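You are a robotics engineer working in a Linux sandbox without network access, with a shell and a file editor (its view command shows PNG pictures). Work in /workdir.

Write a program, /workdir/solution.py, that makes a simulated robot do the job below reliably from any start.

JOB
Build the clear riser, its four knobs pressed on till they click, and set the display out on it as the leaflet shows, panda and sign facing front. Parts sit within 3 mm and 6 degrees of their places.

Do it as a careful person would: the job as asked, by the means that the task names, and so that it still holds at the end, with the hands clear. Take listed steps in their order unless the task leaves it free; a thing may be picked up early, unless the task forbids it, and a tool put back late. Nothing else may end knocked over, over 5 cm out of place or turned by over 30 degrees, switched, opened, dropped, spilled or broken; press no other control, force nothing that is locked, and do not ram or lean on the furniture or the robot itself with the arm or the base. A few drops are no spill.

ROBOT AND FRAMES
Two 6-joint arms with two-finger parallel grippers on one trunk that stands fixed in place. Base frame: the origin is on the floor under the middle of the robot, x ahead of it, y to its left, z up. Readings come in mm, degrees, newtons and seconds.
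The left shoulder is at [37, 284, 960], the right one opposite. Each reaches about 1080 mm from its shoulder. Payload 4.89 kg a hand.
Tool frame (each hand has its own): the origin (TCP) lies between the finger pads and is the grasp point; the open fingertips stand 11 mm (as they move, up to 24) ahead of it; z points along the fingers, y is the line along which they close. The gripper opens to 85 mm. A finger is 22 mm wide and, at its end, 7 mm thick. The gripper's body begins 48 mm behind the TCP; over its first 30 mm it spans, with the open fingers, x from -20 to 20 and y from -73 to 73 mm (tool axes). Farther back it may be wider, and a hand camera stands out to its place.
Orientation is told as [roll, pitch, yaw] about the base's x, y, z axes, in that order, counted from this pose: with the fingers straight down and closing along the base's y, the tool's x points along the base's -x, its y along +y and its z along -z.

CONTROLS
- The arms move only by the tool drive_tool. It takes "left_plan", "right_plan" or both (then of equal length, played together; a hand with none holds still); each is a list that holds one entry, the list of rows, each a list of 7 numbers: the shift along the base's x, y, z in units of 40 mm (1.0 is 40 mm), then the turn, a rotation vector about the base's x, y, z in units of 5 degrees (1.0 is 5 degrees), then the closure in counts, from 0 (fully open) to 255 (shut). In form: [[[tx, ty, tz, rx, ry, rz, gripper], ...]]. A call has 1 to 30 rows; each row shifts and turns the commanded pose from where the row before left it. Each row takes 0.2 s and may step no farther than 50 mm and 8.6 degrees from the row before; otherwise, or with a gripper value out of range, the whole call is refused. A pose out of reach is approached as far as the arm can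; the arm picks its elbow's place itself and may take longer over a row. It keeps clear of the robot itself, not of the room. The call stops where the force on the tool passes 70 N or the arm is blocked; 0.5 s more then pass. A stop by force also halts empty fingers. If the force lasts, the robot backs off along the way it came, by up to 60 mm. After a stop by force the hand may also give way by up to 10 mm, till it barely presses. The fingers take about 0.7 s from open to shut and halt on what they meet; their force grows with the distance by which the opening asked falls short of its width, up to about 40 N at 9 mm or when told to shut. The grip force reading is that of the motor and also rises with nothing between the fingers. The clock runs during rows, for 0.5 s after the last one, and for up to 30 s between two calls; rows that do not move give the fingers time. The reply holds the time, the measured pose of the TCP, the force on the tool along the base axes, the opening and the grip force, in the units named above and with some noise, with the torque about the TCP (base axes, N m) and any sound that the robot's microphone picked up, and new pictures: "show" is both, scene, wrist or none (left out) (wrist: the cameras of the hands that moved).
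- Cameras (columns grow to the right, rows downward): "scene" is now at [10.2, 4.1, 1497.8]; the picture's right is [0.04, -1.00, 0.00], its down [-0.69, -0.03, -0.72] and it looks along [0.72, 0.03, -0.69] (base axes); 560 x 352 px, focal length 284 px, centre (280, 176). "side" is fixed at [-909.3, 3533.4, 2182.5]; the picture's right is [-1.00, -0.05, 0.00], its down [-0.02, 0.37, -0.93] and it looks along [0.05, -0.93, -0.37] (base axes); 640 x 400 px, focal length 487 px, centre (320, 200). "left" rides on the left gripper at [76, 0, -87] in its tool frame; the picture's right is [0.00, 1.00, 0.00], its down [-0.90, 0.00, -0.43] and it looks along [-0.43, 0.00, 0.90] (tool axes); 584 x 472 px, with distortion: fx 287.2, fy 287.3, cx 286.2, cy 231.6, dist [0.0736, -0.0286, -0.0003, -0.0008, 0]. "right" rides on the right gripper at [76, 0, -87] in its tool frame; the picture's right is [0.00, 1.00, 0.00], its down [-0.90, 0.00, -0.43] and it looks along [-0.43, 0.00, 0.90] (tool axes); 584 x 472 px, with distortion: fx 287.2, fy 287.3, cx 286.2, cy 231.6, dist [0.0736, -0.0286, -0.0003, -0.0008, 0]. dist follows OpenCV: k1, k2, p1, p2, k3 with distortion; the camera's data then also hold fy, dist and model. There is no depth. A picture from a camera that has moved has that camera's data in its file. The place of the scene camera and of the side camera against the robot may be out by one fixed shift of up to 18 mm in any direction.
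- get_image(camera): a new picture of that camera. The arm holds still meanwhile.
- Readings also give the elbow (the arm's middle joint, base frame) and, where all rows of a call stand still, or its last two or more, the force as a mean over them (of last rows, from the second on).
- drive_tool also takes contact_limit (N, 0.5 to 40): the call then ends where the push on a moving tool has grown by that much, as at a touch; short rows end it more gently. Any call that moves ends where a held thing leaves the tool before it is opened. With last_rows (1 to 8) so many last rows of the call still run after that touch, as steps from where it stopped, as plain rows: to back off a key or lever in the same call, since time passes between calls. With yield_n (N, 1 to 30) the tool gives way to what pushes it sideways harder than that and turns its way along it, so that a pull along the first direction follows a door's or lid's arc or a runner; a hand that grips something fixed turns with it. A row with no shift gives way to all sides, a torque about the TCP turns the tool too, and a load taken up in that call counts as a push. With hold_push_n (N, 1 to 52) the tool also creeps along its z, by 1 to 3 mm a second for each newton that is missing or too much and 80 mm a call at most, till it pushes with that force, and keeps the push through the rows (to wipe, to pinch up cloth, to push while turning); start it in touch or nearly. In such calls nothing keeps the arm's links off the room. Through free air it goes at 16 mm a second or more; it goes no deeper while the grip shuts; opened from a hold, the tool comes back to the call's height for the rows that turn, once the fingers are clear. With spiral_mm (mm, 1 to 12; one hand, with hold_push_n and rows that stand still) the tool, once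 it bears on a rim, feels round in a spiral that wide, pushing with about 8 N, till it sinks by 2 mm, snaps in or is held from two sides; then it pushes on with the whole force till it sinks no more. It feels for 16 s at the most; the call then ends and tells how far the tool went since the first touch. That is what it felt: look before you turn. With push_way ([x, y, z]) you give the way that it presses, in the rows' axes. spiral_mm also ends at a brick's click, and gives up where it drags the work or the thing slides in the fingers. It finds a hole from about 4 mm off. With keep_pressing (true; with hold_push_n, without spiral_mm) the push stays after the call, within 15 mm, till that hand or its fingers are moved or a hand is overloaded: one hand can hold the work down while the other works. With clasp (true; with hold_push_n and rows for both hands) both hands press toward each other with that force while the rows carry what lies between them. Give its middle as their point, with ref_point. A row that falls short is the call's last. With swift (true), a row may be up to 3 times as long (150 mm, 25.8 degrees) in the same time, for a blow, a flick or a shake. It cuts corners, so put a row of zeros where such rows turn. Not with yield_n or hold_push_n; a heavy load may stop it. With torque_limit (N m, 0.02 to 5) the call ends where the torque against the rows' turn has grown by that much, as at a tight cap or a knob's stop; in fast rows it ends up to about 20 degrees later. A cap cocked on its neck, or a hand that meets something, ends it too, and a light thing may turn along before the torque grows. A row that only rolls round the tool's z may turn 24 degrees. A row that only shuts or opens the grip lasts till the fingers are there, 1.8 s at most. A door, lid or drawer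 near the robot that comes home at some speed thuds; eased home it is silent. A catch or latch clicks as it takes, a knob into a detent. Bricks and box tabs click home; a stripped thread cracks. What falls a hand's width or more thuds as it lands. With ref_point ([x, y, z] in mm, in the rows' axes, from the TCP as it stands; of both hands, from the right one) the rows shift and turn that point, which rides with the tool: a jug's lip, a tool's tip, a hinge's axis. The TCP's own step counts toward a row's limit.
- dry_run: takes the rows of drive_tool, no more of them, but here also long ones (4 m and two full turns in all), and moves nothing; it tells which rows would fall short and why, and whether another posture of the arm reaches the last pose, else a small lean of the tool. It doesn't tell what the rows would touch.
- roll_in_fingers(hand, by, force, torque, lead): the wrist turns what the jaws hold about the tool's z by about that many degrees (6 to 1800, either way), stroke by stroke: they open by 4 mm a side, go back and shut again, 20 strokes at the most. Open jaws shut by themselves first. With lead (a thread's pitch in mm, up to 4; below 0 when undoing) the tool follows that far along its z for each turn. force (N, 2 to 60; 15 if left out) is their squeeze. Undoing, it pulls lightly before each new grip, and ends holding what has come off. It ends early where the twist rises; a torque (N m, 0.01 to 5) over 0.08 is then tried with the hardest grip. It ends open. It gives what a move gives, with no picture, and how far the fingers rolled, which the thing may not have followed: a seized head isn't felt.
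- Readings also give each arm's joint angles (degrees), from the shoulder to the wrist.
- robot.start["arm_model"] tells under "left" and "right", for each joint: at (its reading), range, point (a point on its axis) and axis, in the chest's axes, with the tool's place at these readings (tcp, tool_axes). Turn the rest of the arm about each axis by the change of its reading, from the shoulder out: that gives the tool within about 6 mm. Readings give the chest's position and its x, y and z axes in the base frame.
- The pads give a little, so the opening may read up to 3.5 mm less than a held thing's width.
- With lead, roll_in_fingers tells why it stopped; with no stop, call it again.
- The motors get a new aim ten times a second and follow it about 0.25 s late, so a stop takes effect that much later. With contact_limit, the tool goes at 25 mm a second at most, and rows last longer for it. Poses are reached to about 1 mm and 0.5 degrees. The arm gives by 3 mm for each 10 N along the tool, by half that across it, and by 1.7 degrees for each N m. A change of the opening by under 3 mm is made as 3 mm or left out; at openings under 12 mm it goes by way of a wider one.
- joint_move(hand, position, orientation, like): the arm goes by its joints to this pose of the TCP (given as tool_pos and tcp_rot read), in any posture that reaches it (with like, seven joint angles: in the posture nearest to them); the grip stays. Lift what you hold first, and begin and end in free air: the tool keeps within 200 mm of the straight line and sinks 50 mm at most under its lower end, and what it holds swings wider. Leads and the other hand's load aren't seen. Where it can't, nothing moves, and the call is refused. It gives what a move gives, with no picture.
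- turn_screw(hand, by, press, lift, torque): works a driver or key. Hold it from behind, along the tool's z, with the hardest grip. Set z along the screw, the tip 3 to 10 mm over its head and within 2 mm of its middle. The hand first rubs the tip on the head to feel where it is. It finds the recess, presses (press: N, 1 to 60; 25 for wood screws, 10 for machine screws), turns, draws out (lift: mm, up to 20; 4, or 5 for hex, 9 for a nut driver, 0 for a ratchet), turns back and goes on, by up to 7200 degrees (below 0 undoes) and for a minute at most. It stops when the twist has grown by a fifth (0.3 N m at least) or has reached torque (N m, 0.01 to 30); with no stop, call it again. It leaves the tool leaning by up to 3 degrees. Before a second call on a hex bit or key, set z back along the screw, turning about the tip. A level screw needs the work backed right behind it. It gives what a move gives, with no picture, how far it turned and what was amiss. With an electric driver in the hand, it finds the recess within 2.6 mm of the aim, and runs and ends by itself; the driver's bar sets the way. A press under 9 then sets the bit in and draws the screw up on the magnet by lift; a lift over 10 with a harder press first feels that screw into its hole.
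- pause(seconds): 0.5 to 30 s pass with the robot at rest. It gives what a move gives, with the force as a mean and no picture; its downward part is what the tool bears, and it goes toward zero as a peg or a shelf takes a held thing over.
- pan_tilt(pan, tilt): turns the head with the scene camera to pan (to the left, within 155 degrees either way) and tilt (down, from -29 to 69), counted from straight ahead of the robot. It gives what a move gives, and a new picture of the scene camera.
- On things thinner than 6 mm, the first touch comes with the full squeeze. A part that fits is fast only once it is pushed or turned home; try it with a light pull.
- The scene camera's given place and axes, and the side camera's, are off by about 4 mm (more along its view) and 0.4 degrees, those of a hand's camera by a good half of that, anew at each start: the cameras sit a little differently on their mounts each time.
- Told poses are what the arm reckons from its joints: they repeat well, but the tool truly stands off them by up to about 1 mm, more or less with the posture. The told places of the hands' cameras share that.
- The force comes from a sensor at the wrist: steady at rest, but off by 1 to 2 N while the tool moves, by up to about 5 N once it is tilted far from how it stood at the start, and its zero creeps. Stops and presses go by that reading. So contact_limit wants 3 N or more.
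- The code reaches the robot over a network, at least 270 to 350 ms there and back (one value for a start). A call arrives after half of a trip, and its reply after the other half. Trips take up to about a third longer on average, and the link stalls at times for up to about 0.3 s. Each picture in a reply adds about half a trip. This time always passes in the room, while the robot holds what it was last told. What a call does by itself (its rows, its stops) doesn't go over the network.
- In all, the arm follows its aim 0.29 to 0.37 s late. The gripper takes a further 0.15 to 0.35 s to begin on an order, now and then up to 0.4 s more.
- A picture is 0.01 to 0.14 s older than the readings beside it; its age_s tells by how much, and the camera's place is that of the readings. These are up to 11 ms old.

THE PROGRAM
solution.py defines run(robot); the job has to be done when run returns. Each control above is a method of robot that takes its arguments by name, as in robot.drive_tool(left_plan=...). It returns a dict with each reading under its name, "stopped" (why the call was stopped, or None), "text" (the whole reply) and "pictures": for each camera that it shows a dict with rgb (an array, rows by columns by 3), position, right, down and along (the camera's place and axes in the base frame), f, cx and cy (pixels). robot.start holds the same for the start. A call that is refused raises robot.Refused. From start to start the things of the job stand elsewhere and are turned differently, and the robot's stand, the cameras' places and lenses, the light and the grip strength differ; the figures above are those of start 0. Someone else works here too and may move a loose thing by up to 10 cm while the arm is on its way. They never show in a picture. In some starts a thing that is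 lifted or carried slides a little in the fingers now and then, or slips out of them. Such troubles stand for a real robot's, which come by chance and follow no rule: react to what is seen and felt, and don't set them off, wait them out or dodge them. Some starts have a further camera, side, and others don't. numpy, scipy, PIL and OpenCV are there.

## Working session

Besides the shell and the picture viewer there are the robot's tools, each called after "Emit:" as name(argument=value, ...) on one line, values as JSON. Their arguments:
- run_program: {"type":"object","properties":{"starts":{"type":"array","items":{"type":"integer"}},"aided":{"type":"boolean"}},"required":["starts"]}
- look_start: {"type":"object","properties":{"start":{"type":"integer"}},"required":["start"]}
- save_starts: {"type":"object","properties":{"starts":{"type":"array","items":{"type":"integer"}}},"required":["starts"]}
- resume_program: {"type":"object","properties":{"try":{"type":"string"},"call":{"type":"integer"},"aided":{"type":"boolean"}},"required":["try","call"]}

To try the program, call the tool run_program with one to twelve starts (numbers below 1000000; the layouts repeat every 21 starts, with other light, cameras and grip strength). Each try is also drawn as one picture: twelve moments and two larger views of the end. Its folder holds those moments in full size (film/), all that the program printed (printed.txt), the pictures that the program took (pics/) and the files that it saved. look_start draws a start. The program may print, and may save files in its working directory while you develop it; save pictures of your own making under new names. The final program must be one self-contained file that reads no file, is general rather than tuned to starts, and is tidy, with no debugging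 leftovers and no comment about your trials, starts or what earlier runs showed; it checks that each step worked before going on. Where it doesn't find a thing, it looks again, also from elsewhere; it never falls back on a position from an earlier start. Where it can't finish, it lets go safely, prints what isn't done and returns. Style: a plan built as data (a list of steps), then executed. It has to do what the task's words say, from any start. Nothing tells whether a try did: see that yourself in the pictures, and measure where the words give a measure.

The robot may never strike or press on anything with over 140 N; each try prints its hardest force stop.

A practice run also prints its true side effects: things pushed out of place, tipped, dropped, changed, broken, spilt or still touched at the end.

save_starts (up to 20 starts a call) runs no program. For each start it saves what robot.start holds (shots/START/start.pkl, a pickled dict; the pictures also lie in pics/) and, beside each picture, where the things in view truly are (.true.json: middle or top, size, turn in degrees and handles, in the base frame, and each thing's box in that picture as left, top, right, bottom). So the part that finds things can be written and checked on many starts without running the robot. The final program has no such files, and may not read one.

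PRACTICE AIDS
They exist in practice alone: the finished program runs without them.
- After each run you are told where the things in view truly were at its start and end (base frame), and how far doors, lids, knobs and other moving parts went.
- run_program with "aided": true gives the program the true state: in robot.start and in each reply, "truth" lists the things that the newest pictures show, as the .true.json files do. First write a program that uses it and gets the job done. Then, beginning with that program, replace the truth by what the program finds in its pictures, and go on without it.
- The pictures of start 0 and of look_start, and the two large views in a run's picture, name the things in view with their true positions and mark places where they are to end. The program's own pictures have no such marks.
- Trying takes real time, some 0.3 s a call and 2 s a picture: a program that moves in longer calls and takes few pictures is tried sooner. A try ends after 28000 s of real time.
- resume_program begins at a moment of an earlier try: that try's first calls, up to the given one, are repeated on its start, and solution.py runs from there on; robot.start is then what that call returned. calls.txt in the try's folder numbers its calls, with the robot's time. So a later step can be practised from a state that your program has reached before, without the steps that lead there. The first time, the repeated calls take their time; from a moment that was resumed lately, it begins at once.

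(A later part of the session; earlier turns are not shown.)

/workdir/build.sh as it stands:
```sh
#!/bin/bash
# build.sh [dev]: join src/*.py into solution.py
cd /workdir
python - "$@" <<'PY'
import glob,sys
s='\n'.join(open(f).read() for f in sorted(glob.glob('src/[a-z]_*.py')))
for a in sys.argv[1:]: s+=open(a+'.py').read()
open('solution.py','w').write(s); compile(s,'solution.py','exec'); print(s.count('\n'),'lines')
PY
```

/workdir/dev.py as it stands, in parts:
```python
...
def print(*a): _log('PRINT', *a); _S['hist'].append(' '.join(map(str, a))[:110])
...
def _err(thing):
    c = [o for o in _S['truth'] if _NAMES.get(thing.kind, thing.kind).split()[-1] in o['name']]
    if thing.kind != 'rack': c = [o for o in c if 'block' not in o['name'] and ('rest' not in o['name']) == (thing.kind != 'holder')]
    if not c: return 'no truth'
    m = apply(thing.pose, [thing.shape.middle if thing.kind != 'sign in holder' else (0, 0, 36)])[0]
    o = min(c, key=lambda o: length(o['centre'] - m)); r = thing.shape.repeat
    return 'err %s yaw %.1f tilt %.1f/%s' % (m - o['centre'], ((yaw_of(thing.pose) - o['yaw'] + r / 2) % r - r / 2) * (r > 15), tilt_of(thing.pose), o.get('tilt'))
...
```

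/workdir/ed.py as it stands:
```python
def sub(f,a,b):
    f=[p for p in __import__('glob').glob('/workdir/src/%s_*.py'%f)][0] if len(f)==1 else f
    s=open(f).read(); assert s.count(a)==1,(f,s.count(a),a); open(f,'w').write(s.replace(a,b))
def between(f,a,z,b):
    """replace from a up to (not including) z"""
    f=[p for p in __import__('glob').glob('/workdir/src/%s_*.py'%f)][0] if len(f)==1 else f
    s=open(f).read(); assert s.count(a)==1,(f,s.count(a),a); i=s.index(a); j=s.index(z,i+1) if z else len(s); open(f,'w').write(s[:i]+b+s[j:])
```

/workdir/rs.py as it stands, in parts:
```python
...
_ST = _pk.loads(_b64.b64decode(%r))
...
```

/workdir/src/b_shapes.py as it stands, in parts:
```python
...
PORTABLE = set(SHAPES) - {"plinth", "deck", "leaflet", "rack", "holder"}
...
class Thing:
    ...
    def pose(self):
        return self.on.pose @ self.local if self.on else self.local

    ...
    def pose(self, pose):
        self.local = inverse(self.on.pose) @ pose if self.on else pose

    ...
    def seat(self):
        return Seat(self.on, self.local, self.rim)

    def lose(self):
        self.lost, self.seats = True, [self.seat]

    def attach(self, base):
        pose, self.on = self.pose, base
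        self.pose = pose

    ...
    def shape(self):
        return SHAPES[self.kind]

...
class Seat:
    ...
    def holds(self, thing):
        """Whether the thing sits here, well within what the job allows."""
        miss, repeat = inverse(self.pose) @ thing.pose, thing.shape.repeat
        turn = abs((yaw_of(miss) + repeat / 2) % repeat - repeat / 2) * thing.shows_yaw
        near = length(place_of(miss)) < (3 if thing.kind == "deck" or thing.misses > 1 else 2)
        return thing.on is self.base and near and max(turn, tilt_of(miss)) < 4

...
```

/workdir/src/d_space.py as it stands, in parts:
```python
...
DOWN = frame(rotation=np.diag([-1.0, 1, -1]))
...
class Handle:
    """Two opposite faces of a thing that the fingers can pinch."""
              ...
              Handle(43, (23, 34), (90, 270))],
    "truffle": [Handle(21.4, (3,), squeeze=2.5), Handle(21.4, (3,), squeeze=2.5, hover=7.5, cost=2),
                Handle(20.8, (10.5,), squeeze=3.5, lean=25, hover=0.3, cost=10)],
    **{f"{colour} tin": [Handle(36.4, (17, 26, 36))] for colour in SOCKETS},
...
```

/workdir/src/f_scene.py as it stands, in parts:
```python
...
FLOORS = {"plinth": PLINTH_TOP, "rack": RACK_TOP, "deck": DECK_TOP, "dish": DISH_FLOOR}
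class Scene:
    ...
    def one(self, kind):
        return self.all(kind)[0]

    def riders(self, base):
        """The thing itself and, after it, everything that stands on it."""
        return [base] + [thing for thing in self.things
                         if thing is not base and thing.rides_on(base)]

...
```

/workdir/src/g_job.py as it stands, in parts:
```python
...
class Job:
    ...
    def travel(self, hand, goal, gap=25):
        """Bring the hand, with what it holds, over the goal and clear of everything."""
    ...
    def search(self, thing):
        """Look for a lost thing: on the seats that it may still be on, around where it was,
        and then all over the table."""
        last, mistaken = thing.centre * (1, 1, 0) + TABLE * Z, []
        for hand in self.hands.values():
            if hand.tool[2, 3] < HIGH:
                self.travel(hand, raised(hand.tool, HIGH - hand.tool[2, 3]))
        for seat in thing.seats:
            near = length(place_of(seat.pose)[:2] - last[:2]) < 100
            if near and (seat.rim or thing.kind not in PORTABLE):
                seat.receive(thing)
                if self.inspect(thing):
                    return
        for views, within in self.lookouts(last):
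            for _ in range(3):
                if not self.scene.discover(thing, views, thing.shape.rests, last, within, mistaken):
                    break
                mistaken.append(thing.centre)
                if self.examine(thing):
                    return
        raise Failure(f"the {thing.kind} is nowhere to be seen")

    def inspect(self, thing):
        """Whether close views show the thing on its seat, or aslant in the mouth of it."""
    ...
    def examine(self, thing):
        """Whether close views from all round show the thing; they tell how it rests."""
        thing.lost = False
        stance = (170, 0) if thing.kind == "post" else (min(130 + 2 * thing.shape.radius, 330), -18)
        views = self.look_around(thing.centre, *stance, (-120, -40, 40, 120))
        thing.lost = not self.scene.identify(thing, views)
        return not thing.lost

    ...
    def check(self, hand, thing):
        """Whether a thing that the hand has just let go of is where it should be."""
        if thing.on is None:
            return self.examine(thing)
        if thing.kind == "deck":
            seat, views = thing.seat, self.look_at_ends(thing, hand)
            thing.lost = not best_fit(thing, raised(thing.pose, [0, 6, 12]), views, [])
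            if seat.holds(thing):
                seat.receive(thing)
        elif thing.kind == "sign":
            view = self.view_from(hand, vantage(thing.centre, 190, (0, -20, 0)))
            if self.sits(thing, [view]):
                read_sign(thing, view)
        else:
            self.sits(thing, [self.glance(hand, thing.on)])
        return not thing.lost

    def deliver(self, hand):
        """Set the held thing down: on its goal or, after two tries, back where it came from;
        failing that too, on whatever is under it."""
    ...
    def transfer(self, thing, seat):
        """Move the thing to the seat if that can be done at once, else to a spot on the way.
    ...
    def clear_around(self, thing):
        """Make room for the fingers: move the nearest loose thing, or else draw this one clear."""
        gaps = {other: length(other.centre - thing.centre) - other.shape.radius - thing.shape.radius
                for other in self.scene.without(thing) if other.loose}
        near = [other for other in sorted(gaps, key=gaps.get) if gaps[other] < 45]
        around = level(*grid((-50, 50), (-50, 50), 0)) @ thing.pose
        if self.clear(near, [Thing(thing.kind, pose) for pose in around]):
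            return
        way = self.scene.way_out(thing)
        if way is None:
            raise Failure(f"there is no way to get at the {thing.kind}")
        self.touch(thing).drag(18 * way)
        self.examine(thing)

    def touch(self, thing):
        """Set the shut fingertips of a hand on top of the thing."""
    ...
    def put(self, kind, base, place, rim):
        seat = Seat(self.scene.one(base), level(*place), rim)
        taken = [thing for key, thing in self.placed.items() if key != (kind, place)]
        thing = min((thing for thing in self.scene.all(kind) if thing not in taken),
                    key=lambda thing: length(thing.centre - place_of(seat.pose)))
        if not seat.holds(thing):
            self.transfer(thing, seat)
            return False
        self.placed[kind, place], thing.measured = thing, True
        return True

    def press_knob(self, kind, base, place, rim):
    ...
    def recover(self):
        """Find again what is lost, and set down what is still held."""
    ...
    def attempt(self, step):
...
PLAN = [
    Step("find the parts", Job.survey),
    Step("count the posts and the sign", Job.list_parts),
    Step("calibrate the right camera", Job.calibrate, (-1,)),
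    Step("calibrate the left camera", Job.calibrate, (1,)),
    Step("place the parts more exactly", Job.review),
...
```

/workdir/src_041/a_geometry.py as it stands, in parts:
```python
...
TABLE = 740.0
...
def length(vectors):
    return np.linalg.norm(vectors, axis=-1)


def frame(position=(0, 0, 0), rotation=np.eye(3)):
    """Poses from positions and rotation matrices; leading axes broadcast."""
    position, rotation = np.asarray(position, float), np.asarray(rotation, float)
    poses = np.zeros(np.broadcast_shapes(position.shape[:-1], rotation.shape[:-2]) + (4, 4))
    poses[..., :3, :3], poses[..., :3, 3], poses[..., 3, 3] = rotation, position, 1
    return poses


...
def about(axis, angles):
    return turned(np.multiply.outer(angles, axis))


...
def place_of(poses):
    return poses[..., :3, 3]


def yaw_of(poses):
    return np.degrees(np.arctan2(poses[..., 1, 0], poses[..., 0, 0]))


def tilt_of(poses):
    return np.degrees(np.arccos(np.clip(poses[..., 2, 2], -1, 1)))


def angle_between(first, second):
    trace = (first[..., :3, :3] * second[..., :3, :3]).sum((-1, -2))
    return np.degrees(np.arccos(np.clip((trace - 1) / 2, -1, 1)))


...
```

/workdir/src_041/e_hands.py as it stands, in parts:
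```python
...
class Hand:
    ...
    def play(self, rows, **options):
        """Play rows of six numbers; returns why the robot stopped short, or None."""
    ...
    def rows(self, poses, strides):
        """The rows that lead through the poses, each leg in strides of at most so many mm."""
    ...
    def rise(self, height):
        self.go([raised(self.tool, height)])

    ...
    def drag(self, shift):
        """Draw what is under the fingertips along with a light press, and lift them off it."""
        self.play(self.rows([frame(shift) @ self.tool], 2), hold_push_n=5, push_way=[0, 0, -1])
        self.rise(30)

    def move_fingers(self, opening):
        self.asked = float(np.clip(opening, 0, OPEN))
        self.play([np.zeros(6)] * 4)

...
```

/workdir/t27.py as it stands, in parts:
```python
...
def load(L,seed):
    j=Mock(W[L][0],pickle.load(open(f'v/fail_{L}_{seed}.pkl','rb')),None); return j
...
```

```bash
cd /workdir && cat rs.py; cat x11.py; cat x10.py
```

```text
"""rs.py RUN PICTURE [extra ...]: dev build that restores the job's state of that picture; prints the call to resume at"""
import sys,glob,pickle,base64,os,re
run,n=sys.argv[1],int(sys.argv[2]); f=glob.glob(f'/workdir/runs/{run}/p{n:03d}_*.pkl')[0]
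d=pickle.load(open(f,'rb'))
st={k:d.get(k) for k in ('things','sides','held','grasp','step','placed','handle','asked','lenses','clicked')}; st['hand']=f[-5]
os.system('./build.sh dev')
open('solution.py','a').write('''
import base64 as _b64
_ST = _pk.loads(_b64.b64decode(%r))
def _restore(robot):
    robot.start = robot.pause(seconds=0.5); job = Job(robot); _S['job'] = job; job.scene.sides = _ST['sides']
    T = job.scene.things = [Thing(k, p, lost=l) for k, p, o, r, l, pl in _ST['things']]
    at = lambda i: None if i is None else T[i]
    for t, e in zip(T, _ST['things']):
        t.attach(at(e[2]))
        if e[5]: t.rim, t.measured, t.seats = *e[5][:2], [Seat(at(b), p, r) for b, p, r in e[5][2]]
        elif t.on: t.rim = {'post': 13, 'sign': 12, 'deck': 15, 'knob': 8.5}.get(t.kind, 14 * ('tin' in t.kind))
    for h in job.hands.values():
        h.lens.error, h.lens.grey = _ST['lenses'][h.name[0]]; h.asked = h.opening
        if h.name[0] == _ST['hand'] and _ST['held'] is not None:
            h.held, h.grasp, h.asked, h.handle = T[_ST['held']], _ST['grasp'], _ST['asked'], Handle(**_ST['handle'])
    job.placed = {k: T[i] for k, i in (_ST['placed'] or {}).items()}; job.clicked = {T[i] for i in _ST['clicked'] or []}
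    return job
def _extra(job, robot): pass
def _run(robot):
    job = _restore(robot)
    if _extra(job, robot): return
    for step in PLAN[[s.title for s in PLAN].index(_ST['step']):]:
        try: job.attempt(step)
        except Failure as f: job.give_up(); print('Stopped', f); return
    print('done')
'''%base64.b64encode(pickle.dumps(st)).decode()+''.join(open(a+'.py').read() for a in sys.argv[3:]))
print('resume at call',d['call'],d['step'])
def _extra(job, robot):
    step = PLAN[[s.title for s in PLAN].index(_ST['step'])]
    for t in job.scene.things:
        if t.lies: t.lose()
    try: job.attempt(step); print('done')
    except Failure as f: job.give_up(); print('Stopped', f)
    return True

def _extra(job, robot):
    for step in PLAN[[s.title for s in PLAN].index(_ST['step']):]:
        try: job.attempt(step)
        except Failure as f: job.give_up(); print('Stopped', f); return True
        if step.title.startswith('press knob 4'): return True
```

```bash
cd /workdir && cat > x12.py <<'E'
def _extra(job, robot):
    dish = job.scene.one("dish"); ts = job.scene.riders(dish)[1:]
    t2 = max(ts, key=lambda t: t.pose[0, 3]); t1 = min(ts, key=lambda t: t.pose[0, 3])
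    trials = [(t2, (2.2, .8), 5), (t2, (0, 3), 5), (t2, (0, -3), 3), (t2, (3, 0), 3), (t2, (-3, 0), 5), (t1, (0, 6), 5), (t1, (-4, -6), 3), (t1, (2.5, 0), 3),
              (t1, (2.5, 0), 5), (t2, (0, 8), 5), (t2, (0, -8), 3), (t1, (-15, 0), 5), (t1, (15, 0), 3)]
    for t, s, f in trials:
        try:
            hand = job.touch(t); p0, q0 = place_of(t.pose), place_of(hand.tool); s = np.r_[s, 0]
            hand.play(hand.rows([frame(s) @ hand.tool], 1) + [np.zeros(6)] * 2, hold_push_n=f, push_way=[0, 0, -1]); q1 = place_of(hand.tool)
            hand.rise(10); job.travel(hand, hand.tool); hand.move_fingers(40)
            t.measured = False; t.pose = frame(s) @ t.pose
            ok = job.check(hand, t)
            print('TRIAL', s[:2], 'F', f, 'lean %.0f' % tilt_of(hand.tool @ DOWN), 'tool', (q1 - q0), 'thing', (place_of(t.pose) - p0)[:2], ok, _err(t), 'dish', place_of(dish.pose))
            if not ok: job.recover()
        except Setback as e: print('TRIAL setback', e); job.recover()
    return True
E
python rs.py 042_start129 109 x12
```

```text
2218 lines
resume at call 448 lay truffle 2 in the dish
```

Emit:
resume_program(try="042_start129", call=448, aided=true)

```text
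start 129: the program ran to its end; ended at 1386 s after 106 calls; force stops 0; side effects: none; picture: runs/043_start129/film.png
truly, at the start (base frame, mm): riser plinth middle [879.0, -38.0, 756.0], turned -87.0 degrees; riser post middle [910.0, 384.0, 801.0], turned -84.0 degrees; riser post middle [915.0, 337.0, 801.0], turned -84.0 degrees; riser post middle [920.0, 289.0, 801.0], turned -84.0 degrees; riser post middle [926.0, 241.0, 801.0], turned -84.0 degrees; clear riser deck middle [690.0, -38.0, 755.0], turned -90.0 degrees; small cocoa tub middle [1060.0, -174.0, 784.0], turned 88.0 degrees; small cocoa tub middle [933.0, -379.0, 784.0], turned 168.0 degrees; panda ornament middle [742.0, -440.0, 780.0], turned -159.0 degrees; oblong sweet dish middle [846.0, -344.0, 750.0], turned -179.0 degrees; foil truffle middle [810.0, -425.0, 750.0], turned -88.0 degrees; foil truffle middle [1017.0, -425.0, 750.0], turned 54.0 degrees; foil truffle middle [673.0, -436.0, 750.0], turned -13.0 degrees; roast sample tin middle [703.0, 196.0, 771.0], turned 15.0 degrees; roast sample tin middle [707.0, 340.0, 771.0], turned 28.0 degrees; roast sample tin middle [995.0, 249.0, 771.0], turned 15.0 degrees
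truly, at the end (base frame, mm): riser plinth middle [808.0, -36.0, 756.0], turned -89.0 degrees; riser post middle [807.0, -198.0, 803.0], turned -120.0 degrees; riser post middle [804.0, 127.0, 803.0], turned -91.0 degrees; riser post middle [883.0, -198.0, 803.0], turned -134.0 degrees; riser post middle [880.0, 128.0, 803.0], turned -89.0 degrees; clear riser deck middle [843.0, -35.0, 860.0], turned -90.0 degrees; small cocoa tub middle [839.0, 78.0, 894.0], turned 90.0 degrees; small cocoa tub middle [840.0, 8.0, 894.0], turned -90.0 degrees; panda ornament middle [841.0, -63.0, 890.0], turned -90.0 degrees; oblong sweet dish middle [841.0, -137.0, 860.0], turned -89.0 degrees; foil truffle middle [843.0, -136.0, 864.0], turned -43.0 degrees; foil truffle middle [869.0, -133.0, 864.0], turned 78.0 degrees; roast sample tin middle [747.0, 90.0, 777.0], turned -3.0 degrees; roast sample tin middle [748.0, 19.0, 777.0], turned -1.0 degrees; roast sample tin middle [749.0, -51.0, 777.0], turned 0.0 degrees; cocoa sign middle [749.0, -146.0, 790.0], turned -89.0 degrees
12 setbacks; ['TRIAL [15  0] F 3 lean 0 tool [14.9 -0.8 -0.2] thing [14.9 -0.5] True err [ 0.3 -0.2 -0.3] yaw -0.0 tilt 0.0/0']
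```

```bash
cd /workdir && grep PRINT runs/043_start129/log.txt | cut -c1-200; grep -B3 -A1 hold_push runs/043_start129/log.txt | grep -e TOUCH -e hold_push | cut -c1-170 | head -30
```

```text
1184.9 PRINT TRIAL [2.2 0.8] F 5 lean 0 tool [ 2.4  0.7 -0.2] thing [-0.3 -0.1] True err [-0.  -0.  -0.3] yaw -0.0 tilt 0.0/0 dish [ 841.7 -136.8  850. ]
1200.8 PRINT TRIAL [0 3] F 5 lean 0 tool [ 0.1  2.3 -0.2] thing [0.1 2.6] True err [ 0.1  0.6 -0.3] yaw -0.0 tilt 0.0/0 dish [ 841.6 -136.5  850. ]
1216.4 PRINT TRIAL [ 0 -3] F 3 lean 0 tool [ 0.2 -3.3  0.1] thing [-0.2 -1.5] True err [-0.1  0.1 -0.3] yaw -0.0 tilt 0.0/0 dish [ 841.6 -136.4  850. ]
1232.5 PRINT TRIAL [3 0] F 3 lean 0 tool [ 2.6  0.1 -0.1] thing [1.7 0.2] True err [-0.4  0.3 -0.3] yaw -0.0 tilt 0.0/0 dish [ 841.8 -136.6  850. ]
1248.3 PRINT TRIAL [-3  0] F 5 lean 0 tool [-2.3  0.4 -0.5] thing [-2.3  0.3] True err [-0.8  0.6 -0.3] yaw -0.0 tilt 0.0/0 dish [ 841.6 -136.3  850. ]
1265.0 PRINT TRIAL [0 6] F 5 lean 0 tool [-0.1  5.9 -0.4] thing [0.1 4.8] True err [-0.4 -0.2 -0.3] yaw -0.0 tilt 0.0/0 dish [ 841.5 -136.3  850. ]
1282.1 PRINT TRIAL [-4 -6] F 3 lean 0 tool [-4.3 -6.5  0.1] thing [-4.2 -5.9] True err [ 0.4 -0.1 -0.3] yaw -0.0 tilt 0.0/0 dish [ 841.6 -136.5  850. ]
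1297.9 PRINT TRIAL [2.5 0. ] F 3 lean 0 tool [ 2.6  0.  -0.1] thing [2.6 0.1] True err [-0.   0.  -0.3] yaw -0.0 tilt 0.0/0 dish [ 841.6 -136.3  850. ]
1313.3 PRINT TRIAL [2.5 0. ] F 5 lean 0 tool [ 2.5  0.1 -0.1] thing [2.5 0.4] True err [ 0.5  0.4 -0.3] yaw -0.0 tilt 0.0/0 dish [ 841.8 -136.1  850. ]
1330.3 PRINT TRIAL [0 8] F 5 lean 0 tool [-0.3  8.3 -0.3] thing [-0.2  7.9] True err [-0.8  0.7 -0.3] yaw -0.0 tilt 0.0/0 dish [ 841.7 -136.3  850. ]
1347.6 PRINT TRIAL [ 0 -8] F 3 lean 0 tool [ 0.  -8.  -0.1] thing [-0.1 -6.7] True err [ 0.   0.  -0.3] yaw -0.0 tilt 0.0/0 dish [ 841.8 -136.4  850. ]
1365.9 PRINT TRIAL [-15   0] F 5 lean 0 tool [-14.2   0.4   0.1] thing [-14.1   1.3] True err [ 0.4  0.3 -0.3] yaw -0.0 tilt 0.0/0 dish [ 841.2 -136.6  850. ]
1384.2 PRINT TRIAL [15  0] F 3 lean 0 tool [14.9 -0.8 -0.2] thing [14.9 -0.5] True err [ 0.3 -0.2 -0.3] yaw -0.0 tilt 0.0/0 dish [ 841.5 -136.4  850. ]
1384.2 PRINT GRADE knob unseen; knob unseen; knob unseen; knob unseen; BAD truffle [-5.1, -1.4, 0.2] y0 t0; truffle [-2.3, 1.5, 0.2] y0 t0; BAD truffle far y0 t0
1177.3   #4 r 16 d [ -0.    0.1 -39.6] g 255 {'contact_limit': 4} -> [870.1, -135.6, 897.2] F [0.4, 1.0, 1.7] w 0.0 30.7 stopped in row 15: TOUCH
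1179.3   #5 r 5 d [2.2 0.8 0. ] g 255 {'hold_push_n': 5} -> [872.5, -134.9, 897.0] F [-0.8, 0.5, 5.7] w 0.0 27.9 
1193.2   #12 r 16 d [ -0.3  -0.3 -37.9] g 255 {'contact_limit': 4} -> [869.6, -136.3, 897.1] F [0.0, 0.3, 2.1] w 0.0 30.3 stopped in row 14: TOUCH
1195.1   #13 r 5 d [0. 3. 0.] g 255 {'hold_push_n': 5} -> [869.7, -134.0, 896.9] F [-0.7, -0.5, 4.7] w 0.0 29.6 
1209.0   #20 r 16 d [ -0.5   0.7 -38.2] g 255 {'contact_limit': 4} -> [869.6, -133.0, 897.1] F [0.0, 0.4, 1.5] w 0.0 31.0 stopped in row 14: TOUCH
1210.9   #21 r 5 d [ 0. -3.  0.] g 255 {'hold_push_n': 3} -> [869.8, -136.3, 897.2] F [0.2, 1.4, 3.1] w 0.0 30.7 
1224.7   #28 r 16 d [  0.2  -0.4 -37.8] g 255 {'contact_limit': 4} -> [869.8, -135.6, 897.2] F [0.5, 0.5, 1.7] w 0.0 30.5 stopped in row 14: TOUCH
1226.7   #29 r 5 d [3. 0. 0.] g 255 {'hold_push_n': 3} -> [872.4, -135.5, 897.1] F [-0.6, 0.8, 3.0] w 0.0 30.6 
1240.7   #36 r 16 d [  0.6   0.2 -37.9] g 255 {'contact_limit': 4} -> [871.6, -134.8, 897.4] F [0.5, 0.5, 1.1] w 0.0 30.6 stopped in row 14: TOUCH
1242.7   #37 r 5 d [-3.  0.  0.] g 255 {'hold_push_n': 5} -> [869.3, -134.4, 896.9] F [1.7, 0.9, 5.6] w 0.0 28.0 
1256.6   #44 r 17 d [ -0.6  -0.4 -42.5] g 255 {'contact_limit': 4} -> [841.4, -137.0, 897.2] F [0.0, 0.4, 1.3] w 0.0 28.4 stopped in row 15: TOUCH
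1259.2   #45 r 8 d [0. 6. 0.] g 255 {'hold_push_n': 5} -> [841.3, -131.1, 896.8] F [1.4, -0.8, 5.1] w 0.0 28.0 
1273.4   #52 r 18 d [ -0.1   0.7 -48.6] g 255 {'contact_limit': 4} -> [841.8, -130.9, 897.1] F [0.1, 0.8, 1.9] w 0.0 30.8 stopped in row 16: TOUCH
1276.4   #53 r 10 d [-4. -6.  0.] g 255 {'hold_push_n': 3} -> [837.5, -137.4, 897.2] F [0.4, 0.7, 2.8] w 0.0 27.8 
1290.3   #60 r 16 d [  0.1   0.1 -38.1] g 255 {'contact_limit': 4} -> [837.5, -137.3, 897.1] F [0.3, 0.9, 1.7] w 0.0 30.0 stopped in row 14: TOUCH
1292.3   #61 r 5 d [2.5 0.  0. ] g 255 {'hold_push_n': 3} -> [840.1, -137.3, 897.0] F [-0.3, 0.7, 3.4] w 0.0 28.2 
1306.0   #68 r 16 d [ -0.1   0.  -39.5] g 255 {'contact_limit': 4} -> [840.0, -136.9, 897.2] F [-0.2, 0.2, 1.6] w 0.0 30.0 stopped in row 14: TOUCH
1307.9   #69 r 5 d [2.5 0.  0. ] g 255 {'hold_push_n': 5} -> [842.5, -136.8, 897.1] F [-0.7, 0.4, 5.4] w 0.0 27.7 
1321.7   #76 r 17 d [ -0.4  -0.2 -41.9] g 255 {'contact_limit': 4} -> [869.2, -134.1, 897.2] F [0.2, 0.4, 1.5] w 0.0 30.5 stopped in row 15: TOUCH
1324.7   #77 r 10 d [0. 8. 0.] g 255 {'hold_push_n': 5} -> [868.9, -125.8, 896.9] F [0.7, -0.9, 4.6] w 0.0 28.2 
1338.6   #84 r 17 d [ -0.2   0.  -43.2] g 255 {'contact_limit': 4} -> [868.7, -126.3, 897.3] F [0.4, 0.4, 2.0] w 0.0 30.5 stopped in row 15: TOUCH
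1341.9   #85 r 11 d [ 0. -8.  0.] g 255 {'hold_push_n': 3} -> [868.7, -134.3, 897.2] F [0.6, 1.5, 3.2] w 0.0 30.2 
1355.9   #92 r 17 d [  0.4   0.1 -42.7] g 255 {'contact_limit': 4} -> [843.0, -136.9, 897.2] F [0.1, 0.7, 1.3] w 0.0 27.6 stopped in row 15: TOUCH
1360.3   #93 r 17 d [-15.   0.   0.] g 255 {'hold_push_n': 5} -> [828.8, -136.5, 897.3] F [2.0, 0.2, 4.3] w 0.0 27.8 
1374.0   #100 r 16 d [ -0.1   0.  -38. ] g 255 {'contact_limit': 4} -> [828.5, -135.4, 897.4] F [-0.2, 0.2, 1.5] w 0.0 30.7 stopped in row 14: TOUCH
1378.4   #101 r 17 d [15.  0.  0.] g 255 {'hold_push_n': 3} -> [843.4, -136.2, 897.2] F [0.0, 0.6, 2.7] w 0.0 27.5 
```

```bash
cd /workdir && python - <<'E'
from ed import *
sub('e','''        """Draw what is under the fingertips along with a light press, and lift them off it."""
        self.play(self.rows([frame(shift) @ self.tool], 2), hold_push_n=5, push_way=[0, 0, -1])
        self.rise(30)
''','''        """Draw what is under the fingertips along with a light press; it lags a little."""
        rows = self.rows([frame(shift * (1 + 0.7 / length(shift))) @ self.tool], 1.5)
        self.play(rows + [np.zeros(6)] * 2, hold_push_n=5, push_way=[0, 0, -1])
''')
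sub('g','''        self.touch(thing).drag(18 * way)
        self.examine(thing)
''','''        self.draw(thing, 18 * way)
        self.examine(thing)

    def draw(self, thing, shift):
        hand = self.touch(thing)
        hand.drag(shift)
        thing.pose = frame(shift) @ thing.pose
        self.travel(hand, hand.tool)
''')
sub('g','''        if not seat.holds(thing):
            self.transfer(thing, seat)
            return False
        self.placed[kind, place], thing.measured = thing, True
        return True
''','''        if seat.holds(thing):
            self.placed[kind, place], thing.measured = thing, True
            return True
        miss = place_of(seat.pose) - place_of(thing.pose)
        if thing.on is seat.base and thing.rest == "upright" and kind == "truffle":
            thing.misses += 1           # the dish leaves no room to take hold of it again
            self.draw(thing, miss)
            self.inspect(thing)
        else:
            self.transfer(thing, seat)
        return False
''')
sub('g','''        last, mistaken = thing.centre * (1, 1, 0) + TABLE * Z, []
''','''        before, last, mistaken = thing.pose, thing.centre * (1, 1, 0) + TABLE * Z, []
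''')
sub('g','''            if near and (seat.rim or thing.kind not in PORTABLE):''','''            if near and (seat.rim or thing.kind not in PORTABLE or thing.kind in FLOORS):''')
sub('g','''                if self.examine(thing):
                    return
        raise''','''                if self.examine(thing):
                    thing.turn_toward(before)
                    return
        raise''')
sub('b','''    def attach(self, base):''','''    def turn_toward(self, pose):
        """Where a half turn leaves it looking the same, take the turn nearer to this pose."""
        if self.shape.repeat == 180 and self.rest == "upright":
            self.pose = self.pose @ about(Z, 180 * (angle_between(self.pose, pose) > 90))

    def attach(self, base):''')
sub('d','''    "truffle": [Handle(21.4, (3,), squeeze=2.5), Handle(21.4, (3,), squeeze=2.5, hover=7.5, cost=2),
                Handle(20.8, (10.5,), squeeze=3.5, lean=25, hover=0.3, cost=10)],''','''    "truffle": [Handle(21.4, (3,), squeeze=2.5), Handle(21.4, (3,), squeeze=2.5, hover=7.5, cost=2)],''')
E
grep -n 'def put' -A22 src/g_job.py | head -40; grep -n "in the dish" runs/042_start123/log.txt | head; awk '$1>1190 && $1<1430' runs/042_start123/log.txt | grep -e plan -e identify -e PRINT -e 'confirm truffle' | cut -c1-150
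```

```text
466:    def put(self, kind, base, place, rim):
467-        seat = Seat(self.scene.one(base), level(*place), rim)
468-        taken = [thing for key, thing in self.placed.items() if key != (kind, place)]
469-        thing = min((thing for thing in self.scene.all(kind) if thing not in taken),
470-                    key=lambda thing: length(thing.centre - place_of(seat.pose)))
471-        if seat.holds(thing):
472-            self.placed[kind, place], thing.measured = thing, True
473-            return True
474-        miss = place_of(seat.pose) - place_of(thing.pose)
475-        if thing.on is seat.base and thing.rest == "upright" and kind == "truffle":
476-            thing.misses += 1           # the dish leaves no room to take hold of it again
477-            self.draw(thing, miss)
478-            self.inspect(thing)
479-        else:
480-            self.transfer(thing, seat)
481-        return False
482-
483-    def press_knob(self, kind, base, place, rim):
484-        if not self.put(kind, base, place, rim):
485-            return False
486-        knob = self.placed[kind, place]
487-        if knob in self.clicked:
488-            return True
--
555:def put(title, kind, base, at, height, rim=0):
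556-    return Step(title, Job.put, (kind, base, (*at, height), rim))
557-
558-
559-POST_FOOT = 7
560-LOOSE_KNOB = POST_FOOT + SHOULDER + DECK_TOP + 1.4
561-POSTS = [put(f"stand post {n} in the plinth", "post", "plinth", at, POST_FOOT, rim=13)
562-         for n, at in enumerate(POST_HOLES, 1)]
563-FRONT_ROW = [
564-    put("stand the sign in its slot", "sign", "plinth", SLOT, PLINTH_TOP, rim=12),
565-    *[put(f"set the {colour} tin in its socket", f"{colour} tin", "plinth", at, 6, rim=14)
566-      for colour, at in SOCKETS.items()],
567-]
568-DECK = put("lay the deck on the posts", "deck", "plinth", (0, 35.5), POST_FOOT + SHOULDER, rim=15)
569-KNOBS = [put(f"set knob {n} on its post", "knob", "plinth", at, LOOSE_KNOB, rim=8.5)
570-         for n, at in enumerate(POST_HOLES, 1)]
628:1174.7 STEP lay truffle 1 in the dish call 436
648:1205.6 STEP lay truffle 2 in the dish call 448
668:1235.3 STEP lay truffle 3 in the dish call 460
677:1250.7 PRINT lay truffle 3 in the dish: the truffle slipped out of the fingers; trying again
1205.6   confirm truffle True n 64 share 0.78 like 0.81 [842.7 -20.  854. ] 61.8 no truth
1205.6   plan truffle upright [ 617.9 -182.4  740. ] -> [812.9 -21.4 854. ] R c4.3 w21 o36 | lean 0 roll 10 spare 323 | lean 0 roll 17 spare 58 0.4s
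1211.8   confirm truffle True n 67 share 0.88 like 0.71 [ 618.  -182.6  740. ] 0.0 no truth
1235.3   confirm truffle True n 47 share 0.63 like 0.71 [813.1 -20.  854. ] 1.8 no truth
1235.3   plan truffle upright [ 749.7 -373.5  740. ] -> [870.9 -20.  854. ] R c4.8 w21 o36 | lean 5 roll 23 spare 255 | lean 5 roll 16 spare 27 0.3s
1240.7   confirm truffle True n 66 share 0.85 like 0.81 [ 749.6 -373.4  740. ] 0.0 no truth
1250.7 PRINT lay truffle 3 in the dish: the truffle slipped out of the fingers; trying again
1287.4   identify truffle True lying 0 [ 813.8 -378.9  750.8] 175.7 no truth 3.1s
1287.4   plan truffle lying 0 [ 813.8 -378.9  750.8] -> [ 800. -380.  740.] R c12.9 w22 o37 | lean 45 roll -3 spare 336 | lean 45 roll 22 spare 25 0.3
1297.5   confirm truffle True n 77 share 0.90 like 0.79 [ 812.7 -378.7  750.8] 179.4 no truth
1337.5   identify truffle True upright [ 799.1 -379.6  740. ] 0.0 no truth 3.1s
1337.5   plan truffle upright [ 799.1 -379.6  740. ] -> [870.9 -20.  854. ] R c4.9 w21 o36 | lean 5 roll -7 spare 209 | lean 5 roll 16 spare 27 0.4s
1346.9   confirm truffle True n 74 share 0.95 like 0.86 [ 798.8 -379.6  740. ] 0.0 no truth
1371.1   confirm truffle True n 64 share 0.86 like 0.78 [873.2 -20.3 854. ] 1.8 no truth
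1371.1   plan truffle upright [873.2 -20.3 854. ] -> [870.9 -19.9 854. ] R c20.9 w21 o28 | lean 25 roll 16 spare 100 | lean 25 roll 16 spare 102 0.2s
1374.3   confirm truffle True n 57 share 0.80 like 0.76 [873.8 -20.  854. ] 1.8 no truth
1389.4   confirm truffle True n 52 share 0.90 like 0.76 [870.3 -20.2 854. ] 1.8 no truth
1396.6   confirm truffle True n 63 share 1.00 like 0.76 [870.2 -20.1 854. ] 1.6 no truth
1396.6   confirm truffle True n 68 share 0.92 like 0.79 [842.9 -20.2 854. ] 61.6 no truth
1396.6   confirm truffle True n 56 share 0.71 like 0.73 [813.2 -19.6 854. ] 1.6 no truth
1396.6   plan truffle upright [813.2 -19.6 854. ] -> [813.3 -22.  854. ] R c24.4 w21 o28 | lean 5 roll 18 spare 76 | lean 5 roll 18 spare 77 0.3s
1400.7   confirm truffle True n 59 share 0.78 like 0.84 [813.4 -19.6 854. ] 1.6 no truth
1414.7   confirm truffle True n 54 share 0.69 like 0.81 [813.2 -21.9 854. ] 1.6 no truth
1422.1   confirm truffle True n 58 share 0.92 like 0.76 [870.2 -20.3 854. ] 1.6 no truth
1422.1   confirm truffle True n 73 share 0.96 like 0.78 [842.7 -20.5 854. ] 61.6 no truth
1422.1   confirm truffle True n 55 share 0.69 like 0.74 [813.2 -21.9 854. ] 1.6 no truth
1427.6 PRINT The riser is built and the display is set out.
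```

```bash
cd /workdir && python - <<'E'
import re,glob,collections
C=collections.Counter();N=0
for d in sorted(glob.glob('runs/0[1-4]*_start*')):
    try: L=open(d+'/log.txt').read()
    except: continue
    if 'STEP find the parts' not in L or int(d[5:8])<17: continue
    N+=1
    s=[(m[0],m[1]) for m in re.findall(r'identify truffle True ([a-z ]+\d?) \[(.*?)\]',L) if float(m[1].split()[2])>845 and m[0]!='upright']
    if s: print(d,s[:2])
    for k in re.findall(r'PRINT [^\n]*?: the ([a-z ]+) slipped',L): C[k]+=1
    st=re.findall(r'PRINT (Stopped[^\n]{0,70})',L)
    if st and int(d[5:8])>=23: print('   ',d,st)
print(N,C)
E
awk 'length>100{print FILENAME":"FNR": "length}' src/*.py
```

```text
runs/017_start2 [('lying 0', ' 835.7 -123.4  865.1'), ('lying 0', ' 836.9 -136.9  865.1')]
    runs/024_start52 ['Stopped: there is no room to slide the deck. Not done: slide the deck to the ']
    runs/024_start54 ['Stopped: the panda is nowhere to be seen. Not done: set the panda on its mark']
    runs/024_start59 ['Stopped: there is no way to get at the post. Not done: stand post 4 in the pl']
    runs/025_start63 ['Stopped: too many attempts. Not done: lay truffle 1 in the dish; lay truffle ']
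    runs/025_start67 ['Stopped: the sign is nowhere to be seen. Not done: stand the sign in its slot']
    runs/025_start73 ['Stopped: too many attempts. Not done: lay truffle 1 in the dish; lay truffle ']
    runs/025_start79 ['Stopped: the panda is nowhere to be seen. Not done: set the panda on its mark']
    runs/029_start86 ['Stopped: there is no way to get at the panda. Not done: set the panda on its ']
    runs/029_start95 ['Stopped: the panda is nowhere to be seen. Not done: set the panda on its mark']
    runs/033_start112 ['Stopped: too many attempts. Not done: press knob 1 till it clicks; press knob']
    runs/035_start1 ['Stopped: the post is nowhere to be seen. Not done: stand post 4 in the plinth']
    runs/035_start4 ['Stopped: the post is nowhere to be seen. Not done: stand post 2 in the plinth']
    runs/037_start6 ['Stopped: there is no way to get at the post. Not done: stand post 1 in the pl']
runs/042_start129 [('lying 0', ' 849.5 -141.   864.8'), ('lying 0', ' 850.6 -141.4  864.8')]
    runs/042_start129 ['Stopped: there is no way to get at the truffle. Not done: look the display ov']
122 Counter({'post': 39, 'knob': 30, 'panda': 12, 'sign': 11, 'truffle': 11, 'yellow tin': 6, 'green tub': 5, 'blue tin': 4, 'plinth': 3, 'dish': 3, 'orange tin': 2, 'deck': 1, 'red tub': 1})
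src/d_space.py:164: 101
```

```bash
cd /workdir && python - <<'E'
from ed import *
sub('d','''    "truffle": [Handle(21.4, (3,), squeeze=2.5), Handle(21.4, (3,), squeeze=2.5, hover=7.5, cost=2)],''','''    "truffle": [Handle(21.4, (3,), squeeze=2.5),
                Handle(21.4, (3,), squeeze=2.5, hover=7.5, cost=2)],''')
E
for r in 024_start54 025_start79 029_start95 029_start86; do echo == $r; grep -B6 -A3 'panda slipped' runs/$r/log.txt | grep -v ' look ' | cut -c1-190 | head -12; python - <<E
import pickle,glob
try:
  T=pickle.load(open('runs/$r/endtruth.pkl','rb')); print([(o['centre'],o.get('tilt')) for o in T if 'panda' in o['name']])
except Exception as e: print(e)
E
done
```

```text
== 024_start54
1143.4   confirm panda True n 213 share 0.79 like 0.78 [ 660.  -251.2  740. ] -177.1 err [-0.  -1.2 -0.5] yaw -0.1 tilt 0.0/0
1145.5   #449 r 2 d [ 0.5 -0.9  0. ] g 96  -> [661.0, -252.7, 864.6] F [-0.5, -1.1, 1.0] w 53.6 0.1 
1149.8   #450 r 17 d [ -1.    0.  -77.7] g 96 {'contact_limit': 6} -> [658.7, -252.8, 786.2] F [-0.3, -1.3, 1.5] w 53.6 0.1 
1152.4   #451 r 4 d [0. 0. 0.] g 177  -> [658.7, -252.8, 786.5] F [0.2, -1.3, 1.9] w 38.0 34.5 
1154.6   #452 r 29 d [179.8 244.3 182. ] g 177  -> [670.5, -237.6, 859.4] F [-0.2, -0.4, -0.1] w 25.5 0.1 stopped in row 6: the held thing left the tool; the commanded pose is now the measur
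1154.6 PRINT set the panda on its mark: the panda slipped out of the fingers; trying again
1156.8   #453 r 6 d [ 0.   0.  81.5] g 177  -> [670.4, -237.5, 941.0] F [-0.2, -0.9, 0.2] w 25.5 0.0 heard: thud
1161.5   #454 r 14 d [-40.8  74.3   2.5] g 0  -> [629.5, -163.1, 942.9] F [-0.7, -1.6, 0.9] w 85.3 0.1 
[([565.0, -506.0, 19.0], 101)]
== 025_start79
1434.3   confirm panda True n 212 share 0.80 like 0.92 [ 649.4 -477.3  740. ] -79.8 err [ 0.4  0.7 -0.5] yaw 0.2 tilt 0.0/0
1436.4   #520 r 2 d [-0.8 -1.3  0. ] g 96  -> [650.9, -477.1, 858.5] F [0.1, 0.0, -0.5] w 53.2 0.0 
1440.6   #521 r 16 d [  0.1  -0.3 -70.7] g 96 {'contact_limit': 6} -> [651.1, -477.3, 788.1] F [0.1, 0.2, -0.2] w 53.2 0.1 
1443.0   #522 r 4 d [0. 0. 0.] g 177  -> [651.2, -477.1, 788.2] F [0.1, 0.4, 0.1] w 38.0 30.6 
1445.5   #523 r 30 d [138.  337.9 182. ] g 177  -> [658.4, -459.7, 842.6] F [0.2, -0.1, 2.5] w 22.4 2.1 stopped in row 6: the held thing left the tool; the commanded pose is now the measured
1445.5 PRINT set the panda on its mark: the panda slipped out of the fingers; trying again
1447.7   #524 r 6 d [ 0.   0.  80.8] g 177  -> [658.2, -459.7, 922.4] F [0.1, -0.1, -0.5] w 26.4 0.1 
1451.1   #525 r 8 d [-43.2  72.6  21.1] g 0  -> [615.0, -387.8, 943.3] F [0.6, -0.1, -0.7] w 85.1 0.0 
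[([899.0, 1.0, 20.0], 100)]
== 029_start95
 959.9   confirm panda True n 189 share 0.71 like 0.73 [ 640.8 -236.4  740. ] 44.2 err [-0.2  0.6 -0.5] yaw 0.2 tilt 0.0/0
 961.9   #374 r 2 d [-0.4 -0.4  0. ] g 83  -> [640.5, -235.7, 869.3] F [0.9, 0.7, -0.2] w 57.1 0.1 
 966.3   #375 r 18 d [  0.4  -0.4 -82.1] g 83 {'contact_limit': 6} -> [640.8, -235.8, 787.8] F [1.1, 1.1, 0.1] w 57.1 0.1 
 968.6   #376 r 4 d [0. 0. 0.] g 164  -> [640.6, -235.6, 789.0] F [0.1, 0.8, 5.0] w 39.1 39.1 
 971.9   #377 r 28 d [196.9 220.2 182. ] g 164  -> [704.9, -163.7, 923.8] F [1.3, 0.8, -0.3] w 30.5 0.0 stopped in row 12: the held thing left the tool; the commanded pose is now the measure
 971.9 PRINT set the panda on its mark: the panda slipped out of the fingers; trying again
 976.6   #378 r 19 d [-42.6  72.3  19.7] g 0  -> [663.0, -90.5, 943.8] F [1.3, 1.4, 0.6] w 85.2 0.1 heard: thud, thud
 980.5   #380 r 12 d [-42.7 -73.6  -0.3] g 0  -> [620.9, -164.9, 943.3] F [1.9, 0.7, 0.2] w 85.2 0.0 
[([446.0, -362.0, 19.0], 101)]
== 029_start86
1301.7   confirm panda True n 198 share 0.71 like 0.76 [ 822.6 -323.6  740. ] 152.9 err [ 0.6 -0.6 -0.5] yaw -0.1 tilt 0.0/0
1303.6   #502 r 2 d [-1.4 -0.4  0. ] g 83  -> [822.1, -323.0, 868.8] F [-0.9, -0.4, 0.8] w 57.4 0.1 
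1308.1   #503 r 18 d [  0.5  -0.6 -82.5] g 83 {'contact_limit': 6} -> [822.4, -323.1, 785.5] F [-0.6, 0.5, 1.1] w 57.4 0.0 
1310.4   #504 r 4 d [0. 0. 0.] g 164  -> [822.4, -323.2, 785.8] F [-0.6, 0.2, 1.6] w 41.9 41.5 
1313.1   #505 r 26 d [ 15.7 262.6 188.4] g 164  -> [824.1, -292.3, 924.2] F [-0.2, -0.6, 0.6] w 30.4 0.1 heard: thud | stopped in row 10: the held thing left the tool; the commanded pose is 
1313.1 PRINT set the panda on its mark: the panda slipped out of the fingers; trying again
1315.9   #506 r 9 d [-41.7  72.4  77. ] g 0  -> [782.5, -220.0, 1001.6] F [0.1, -0.6, 1.2] w 85.2 0.0 
1319.7   #508 r 12 d [-42.  -72.6 -58.1] g 0  -> [740.4, -292.9, 943.0] F [0.0, -0.6, 0.8] w 85.2 0.0 
[([874.0, -243.0, 760.0], 99)]
```

```bash
cd /workdir && cat > x13.py <<'E'
def _extra(job, robot):
    dish = job.scene.one("dish"); t2 = max(job.scene.riders(dish)[1:], key=lambda t: t.pose[0, 3])
    job.inspect(t2); job.draw(t2, np.array([3., 7., 0])); job.inspect(t2)
    job.attempt(PLAN[[s.title for s in PLAN].index(_ST['step'])])
    print('yaw before', yaw_of(dish.pose)); dish.lose(); job.recover(); print('yaw after inspect', yaw_of(dish.pose))
    dish.lost, dish.seats = True, []; job.recover(); print('yaw after search', yaw_of(dish.pose), place_of(t2.pose))
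E
python rs.py 042_start129 109 x13
```

```text
2236 lines
resume at call 448 lay truffle 2 in the dish
```

Emit:
resume_program(try="042_start129", call=448, aided=true)

```text
start 129: the program ran to its end; ended at 1319 s after 59 calls; force stops 0; side effects: none; picture: runs/044_start129/film.png
truly, at the start (base frame, mm): riser plinth middle [879.0, -38.0, 756.0], turned -87.0 degrees; riser post middle [910.0, 384.0, 801.0], turned -84.0 degrees; riser post middle [915.0, 337.0, 801.0], turned -84.0 degrees; riser post middle [920.0, 289.0, 801.0], turned -84.0 degrees; riser post middle [926.0, 241.0, 801.0], turned -84.0 degrees; clear riser deck middle [690.0, -38.0, 755.0], turned -90.0 degrees; small cocoa tub middle [1060.0, -174.0, 784.0], turned 88.0 degrees; small cocoa tub middle [933.0, -379.0, 784.0], turned 168.0 degrees; panda ornament middle [742.0, -440.0, 780.0], turned -159.0 degrees; oblong sweet dish middle [846.0, -344.0, 750.0], turned -179.0 degrees; foil truffle middle [810.0, -425.0, 750.0], turned -88.0 degrees; foil truffle middle [1017.0, -425.0, 750.0], turned 54.0 degrees; foil truffle middle [673.0, -436.0, 750.0], turned -13.0 degrees; roast sample tin middle [703.0, 196.0, 771.0], turned 15.0 degrees; roast sample tin middle [707.0, 340.0, 771.0], turned 28.0 degrees; roast sample tin middle [995.0, 249.0, 771.0], turned 15.0 degrees
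truly, at the end (base frame, mm): riser plinth middle [808.0, -36.0, 756.0], turned -89.0 degrees; riser post middle [807.0, -198.0, 803.0], turned -120.0 degrees; riser post middle [804.0, 127.0, 803.0], turned -90.0 degrees; riser post middle [883.0, -198.0, 803.0], turned -134.0 degrees; riser post middle [880.0, 128.0, 803.0], turned -89.0 degrees; clear riser deck middle [843.0, -35.0, 860.0], turned -89.0 degrees; small cocoa tub middle [839.0, 77.0, 894.0], turned 91.0 degrees; small cocoa tub middle [840.0, 8.0, 894.0], turned -90.0 degrees; panda ornament middle [842.0, -63.0, 890.0], turned -90.0 degrees; oblong sweet dish middle [842.0, -137.0, 860.0], turned -89.0 degrees; foil truffle middle [841.0, -137.0, 864.0], turned -42.0 degrees; foil truffle middle [870.0, -135.0, 864.0], turned 79.0 degrees; foil truffle middle [813.0, -137.0, 864.0], turned 4.0 degrees; roast sample tin middle [747.0, 90.0, 777.0], turned -3.0 degrees; roast sample tin middle [748.0, 19.0, 777.0], turned -1.0 degrees; roast sample tin middle [749.0, -51.0, 777.0], turned 0.0 degrees
3 setbacks; ['done']
```

```bash
cd /workdir && grep -e PRINT -e 'confirm dish' -e 'confirm truffle' -e identify -e discover -e hold_push runs/044_start129/log.txt | cut -c1-170
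```

```text
1177.8   confirm dish True n 241 share 0.83 like 0.95 [ 841.4 -136.5  850. ] -88.8 err [0.4 0.5 0. ] yaw 0.2 tilt 0.0/0
1177.8   confirm truffle True n 116 share 0.91 like 0.74 [ 868.4 -136.4  854. ] 16.2 err [ 0.4  0.6 -0.3] yaw -0.0 tilt 0.0/0
1192.4   #9 r 8 d [3.3 7.6 0. ] g 255 {'hold_push_n': 5} -> [871.8, -129.2, 896.9] F [-0.5, -0.2, 5.4] w 0.0 30.5 
1203.2   confirm dish True n 226 share 0.80 like 0.95 [ 841.8 -136.3  850. ] -88.8 err [0.8 0.7 0. ] yaw 0.2 tilt 0.0/0
1203.2   confirm truffle True n 98 share 0.76 like 0.75 [ 871.9 -128.9  854. ] 16.2 err [-0.1  0.1 -0.3] yaw -0.0 tilt 0.0/0
1217.3   #18 r 8 d [-1.2 -7.4  0. ] g 255 {'hold_push_n': 5} -> [871.4, -135.6, 896.9] F [-0.1, 2.4, 6.2] w 0.0 29.1 
1228.2   confirm dish True n 252 share 0.86 like 0.94 [ 841.8 -136.9  850. ] -88.9 err [-0.2  0.1  0. ] yaw 0.1 tilt 0.0/0
1228.2   confirm truffle True n 111 share 0.87 like 0.73 [ 870.3 -134.9  854. ] 16.1 err [ 0.3  0.1 -0.3] yaw -0.0 tilt 0.0/0
1228.2 PRINT yaw before -88.8971005450779
1238.6   confirm dish True n 237 share 0.93 like 0.95 [ 841.6 -136.9  850. ] -89.0 err [-0.4  0.1  0. ] yaw -0.0 tilt 0.0/0
1238.6 PRINT yaw after inspect -89.03679402159078
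1252.4   discover dish True upright like 0.91 [ 841.5 -136.7  850. ] 90.9 err [-0.5  0.3  0. ] yaw -0.1 tilt 0.0/0 0.6s
1274.6   identify dish True upright [ 841.4 -136.7  850. ] 90.8 err [-0.6  0.3  0. ] yaw -0.2 tilt 0.0/0 1.1s
1274.6 PRINT yaw after search -89.2460212147088 [ 869.9 -134.9  854. ]
1282.9   confirm truffle True n 63 share 0.84 like 0.68 [ 673. -436.  740.] 0.0 err [-0.   0.  -0.3] yaw -0.0 tilt 0.0/0
1296.9   confirm dish True n 66 share 0.80 like 0.94 [ 841.7 -136.3  850. ] -88.9 err [-0.3  0.7  0. ] yaw 0.1 tilt 0.0/0
1306.2   confirm dish True n 73 share 0.87 like 0.94 [ 841.4 -136.5  850. ] -89.2 err [-0.6  0.5  0. ] yaw -0.2 tilt 0.0/0
1306.2   confirm truffle True n 51 share 0.68 like 0.74 [ 812.9 -136.5  854. ] 15.8 err [-0.1  0.5 -0.3] yaw -0.0 tilt 0.0/0
1313.1   confirm dish True n 152 share 0.89 like 0.98 [ 842.  -137.1  850. ] -89.0 err [-0.  -0.1  0. ] yaw 0.0 tilt 0.0/0
1313.1   confirm truffle True n 62 share 0.82 like 0.62 [ 841.5 -136.1  854. ] 46.0 err [ 0.5  0.9 -0.3] yaw -0.0 tilt 0.0/0
1313.1   confirm truffle True n 74 share 0.83 like 0.75 [ 813.3 -136.4  854. ] 16.0 err [ 0.3  0.6 -0.3] yaw -0.0 tilt 0.0/0
1313.1   confirm truffle True n 58 share 0.92 like 0.77 [ 870.  -134.9  854. ] 16.0 err [-0.   0.1 -0.3] yaw -0.0 tilt 0.0/0
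1318.5 PRINT done
1318.5 PRINT GRADE knob unseen; knob unseen; knob unseen; knob unseen; sign unseen; BAD truffle [-3.1, -0.5, 0.2] y0 t0
```

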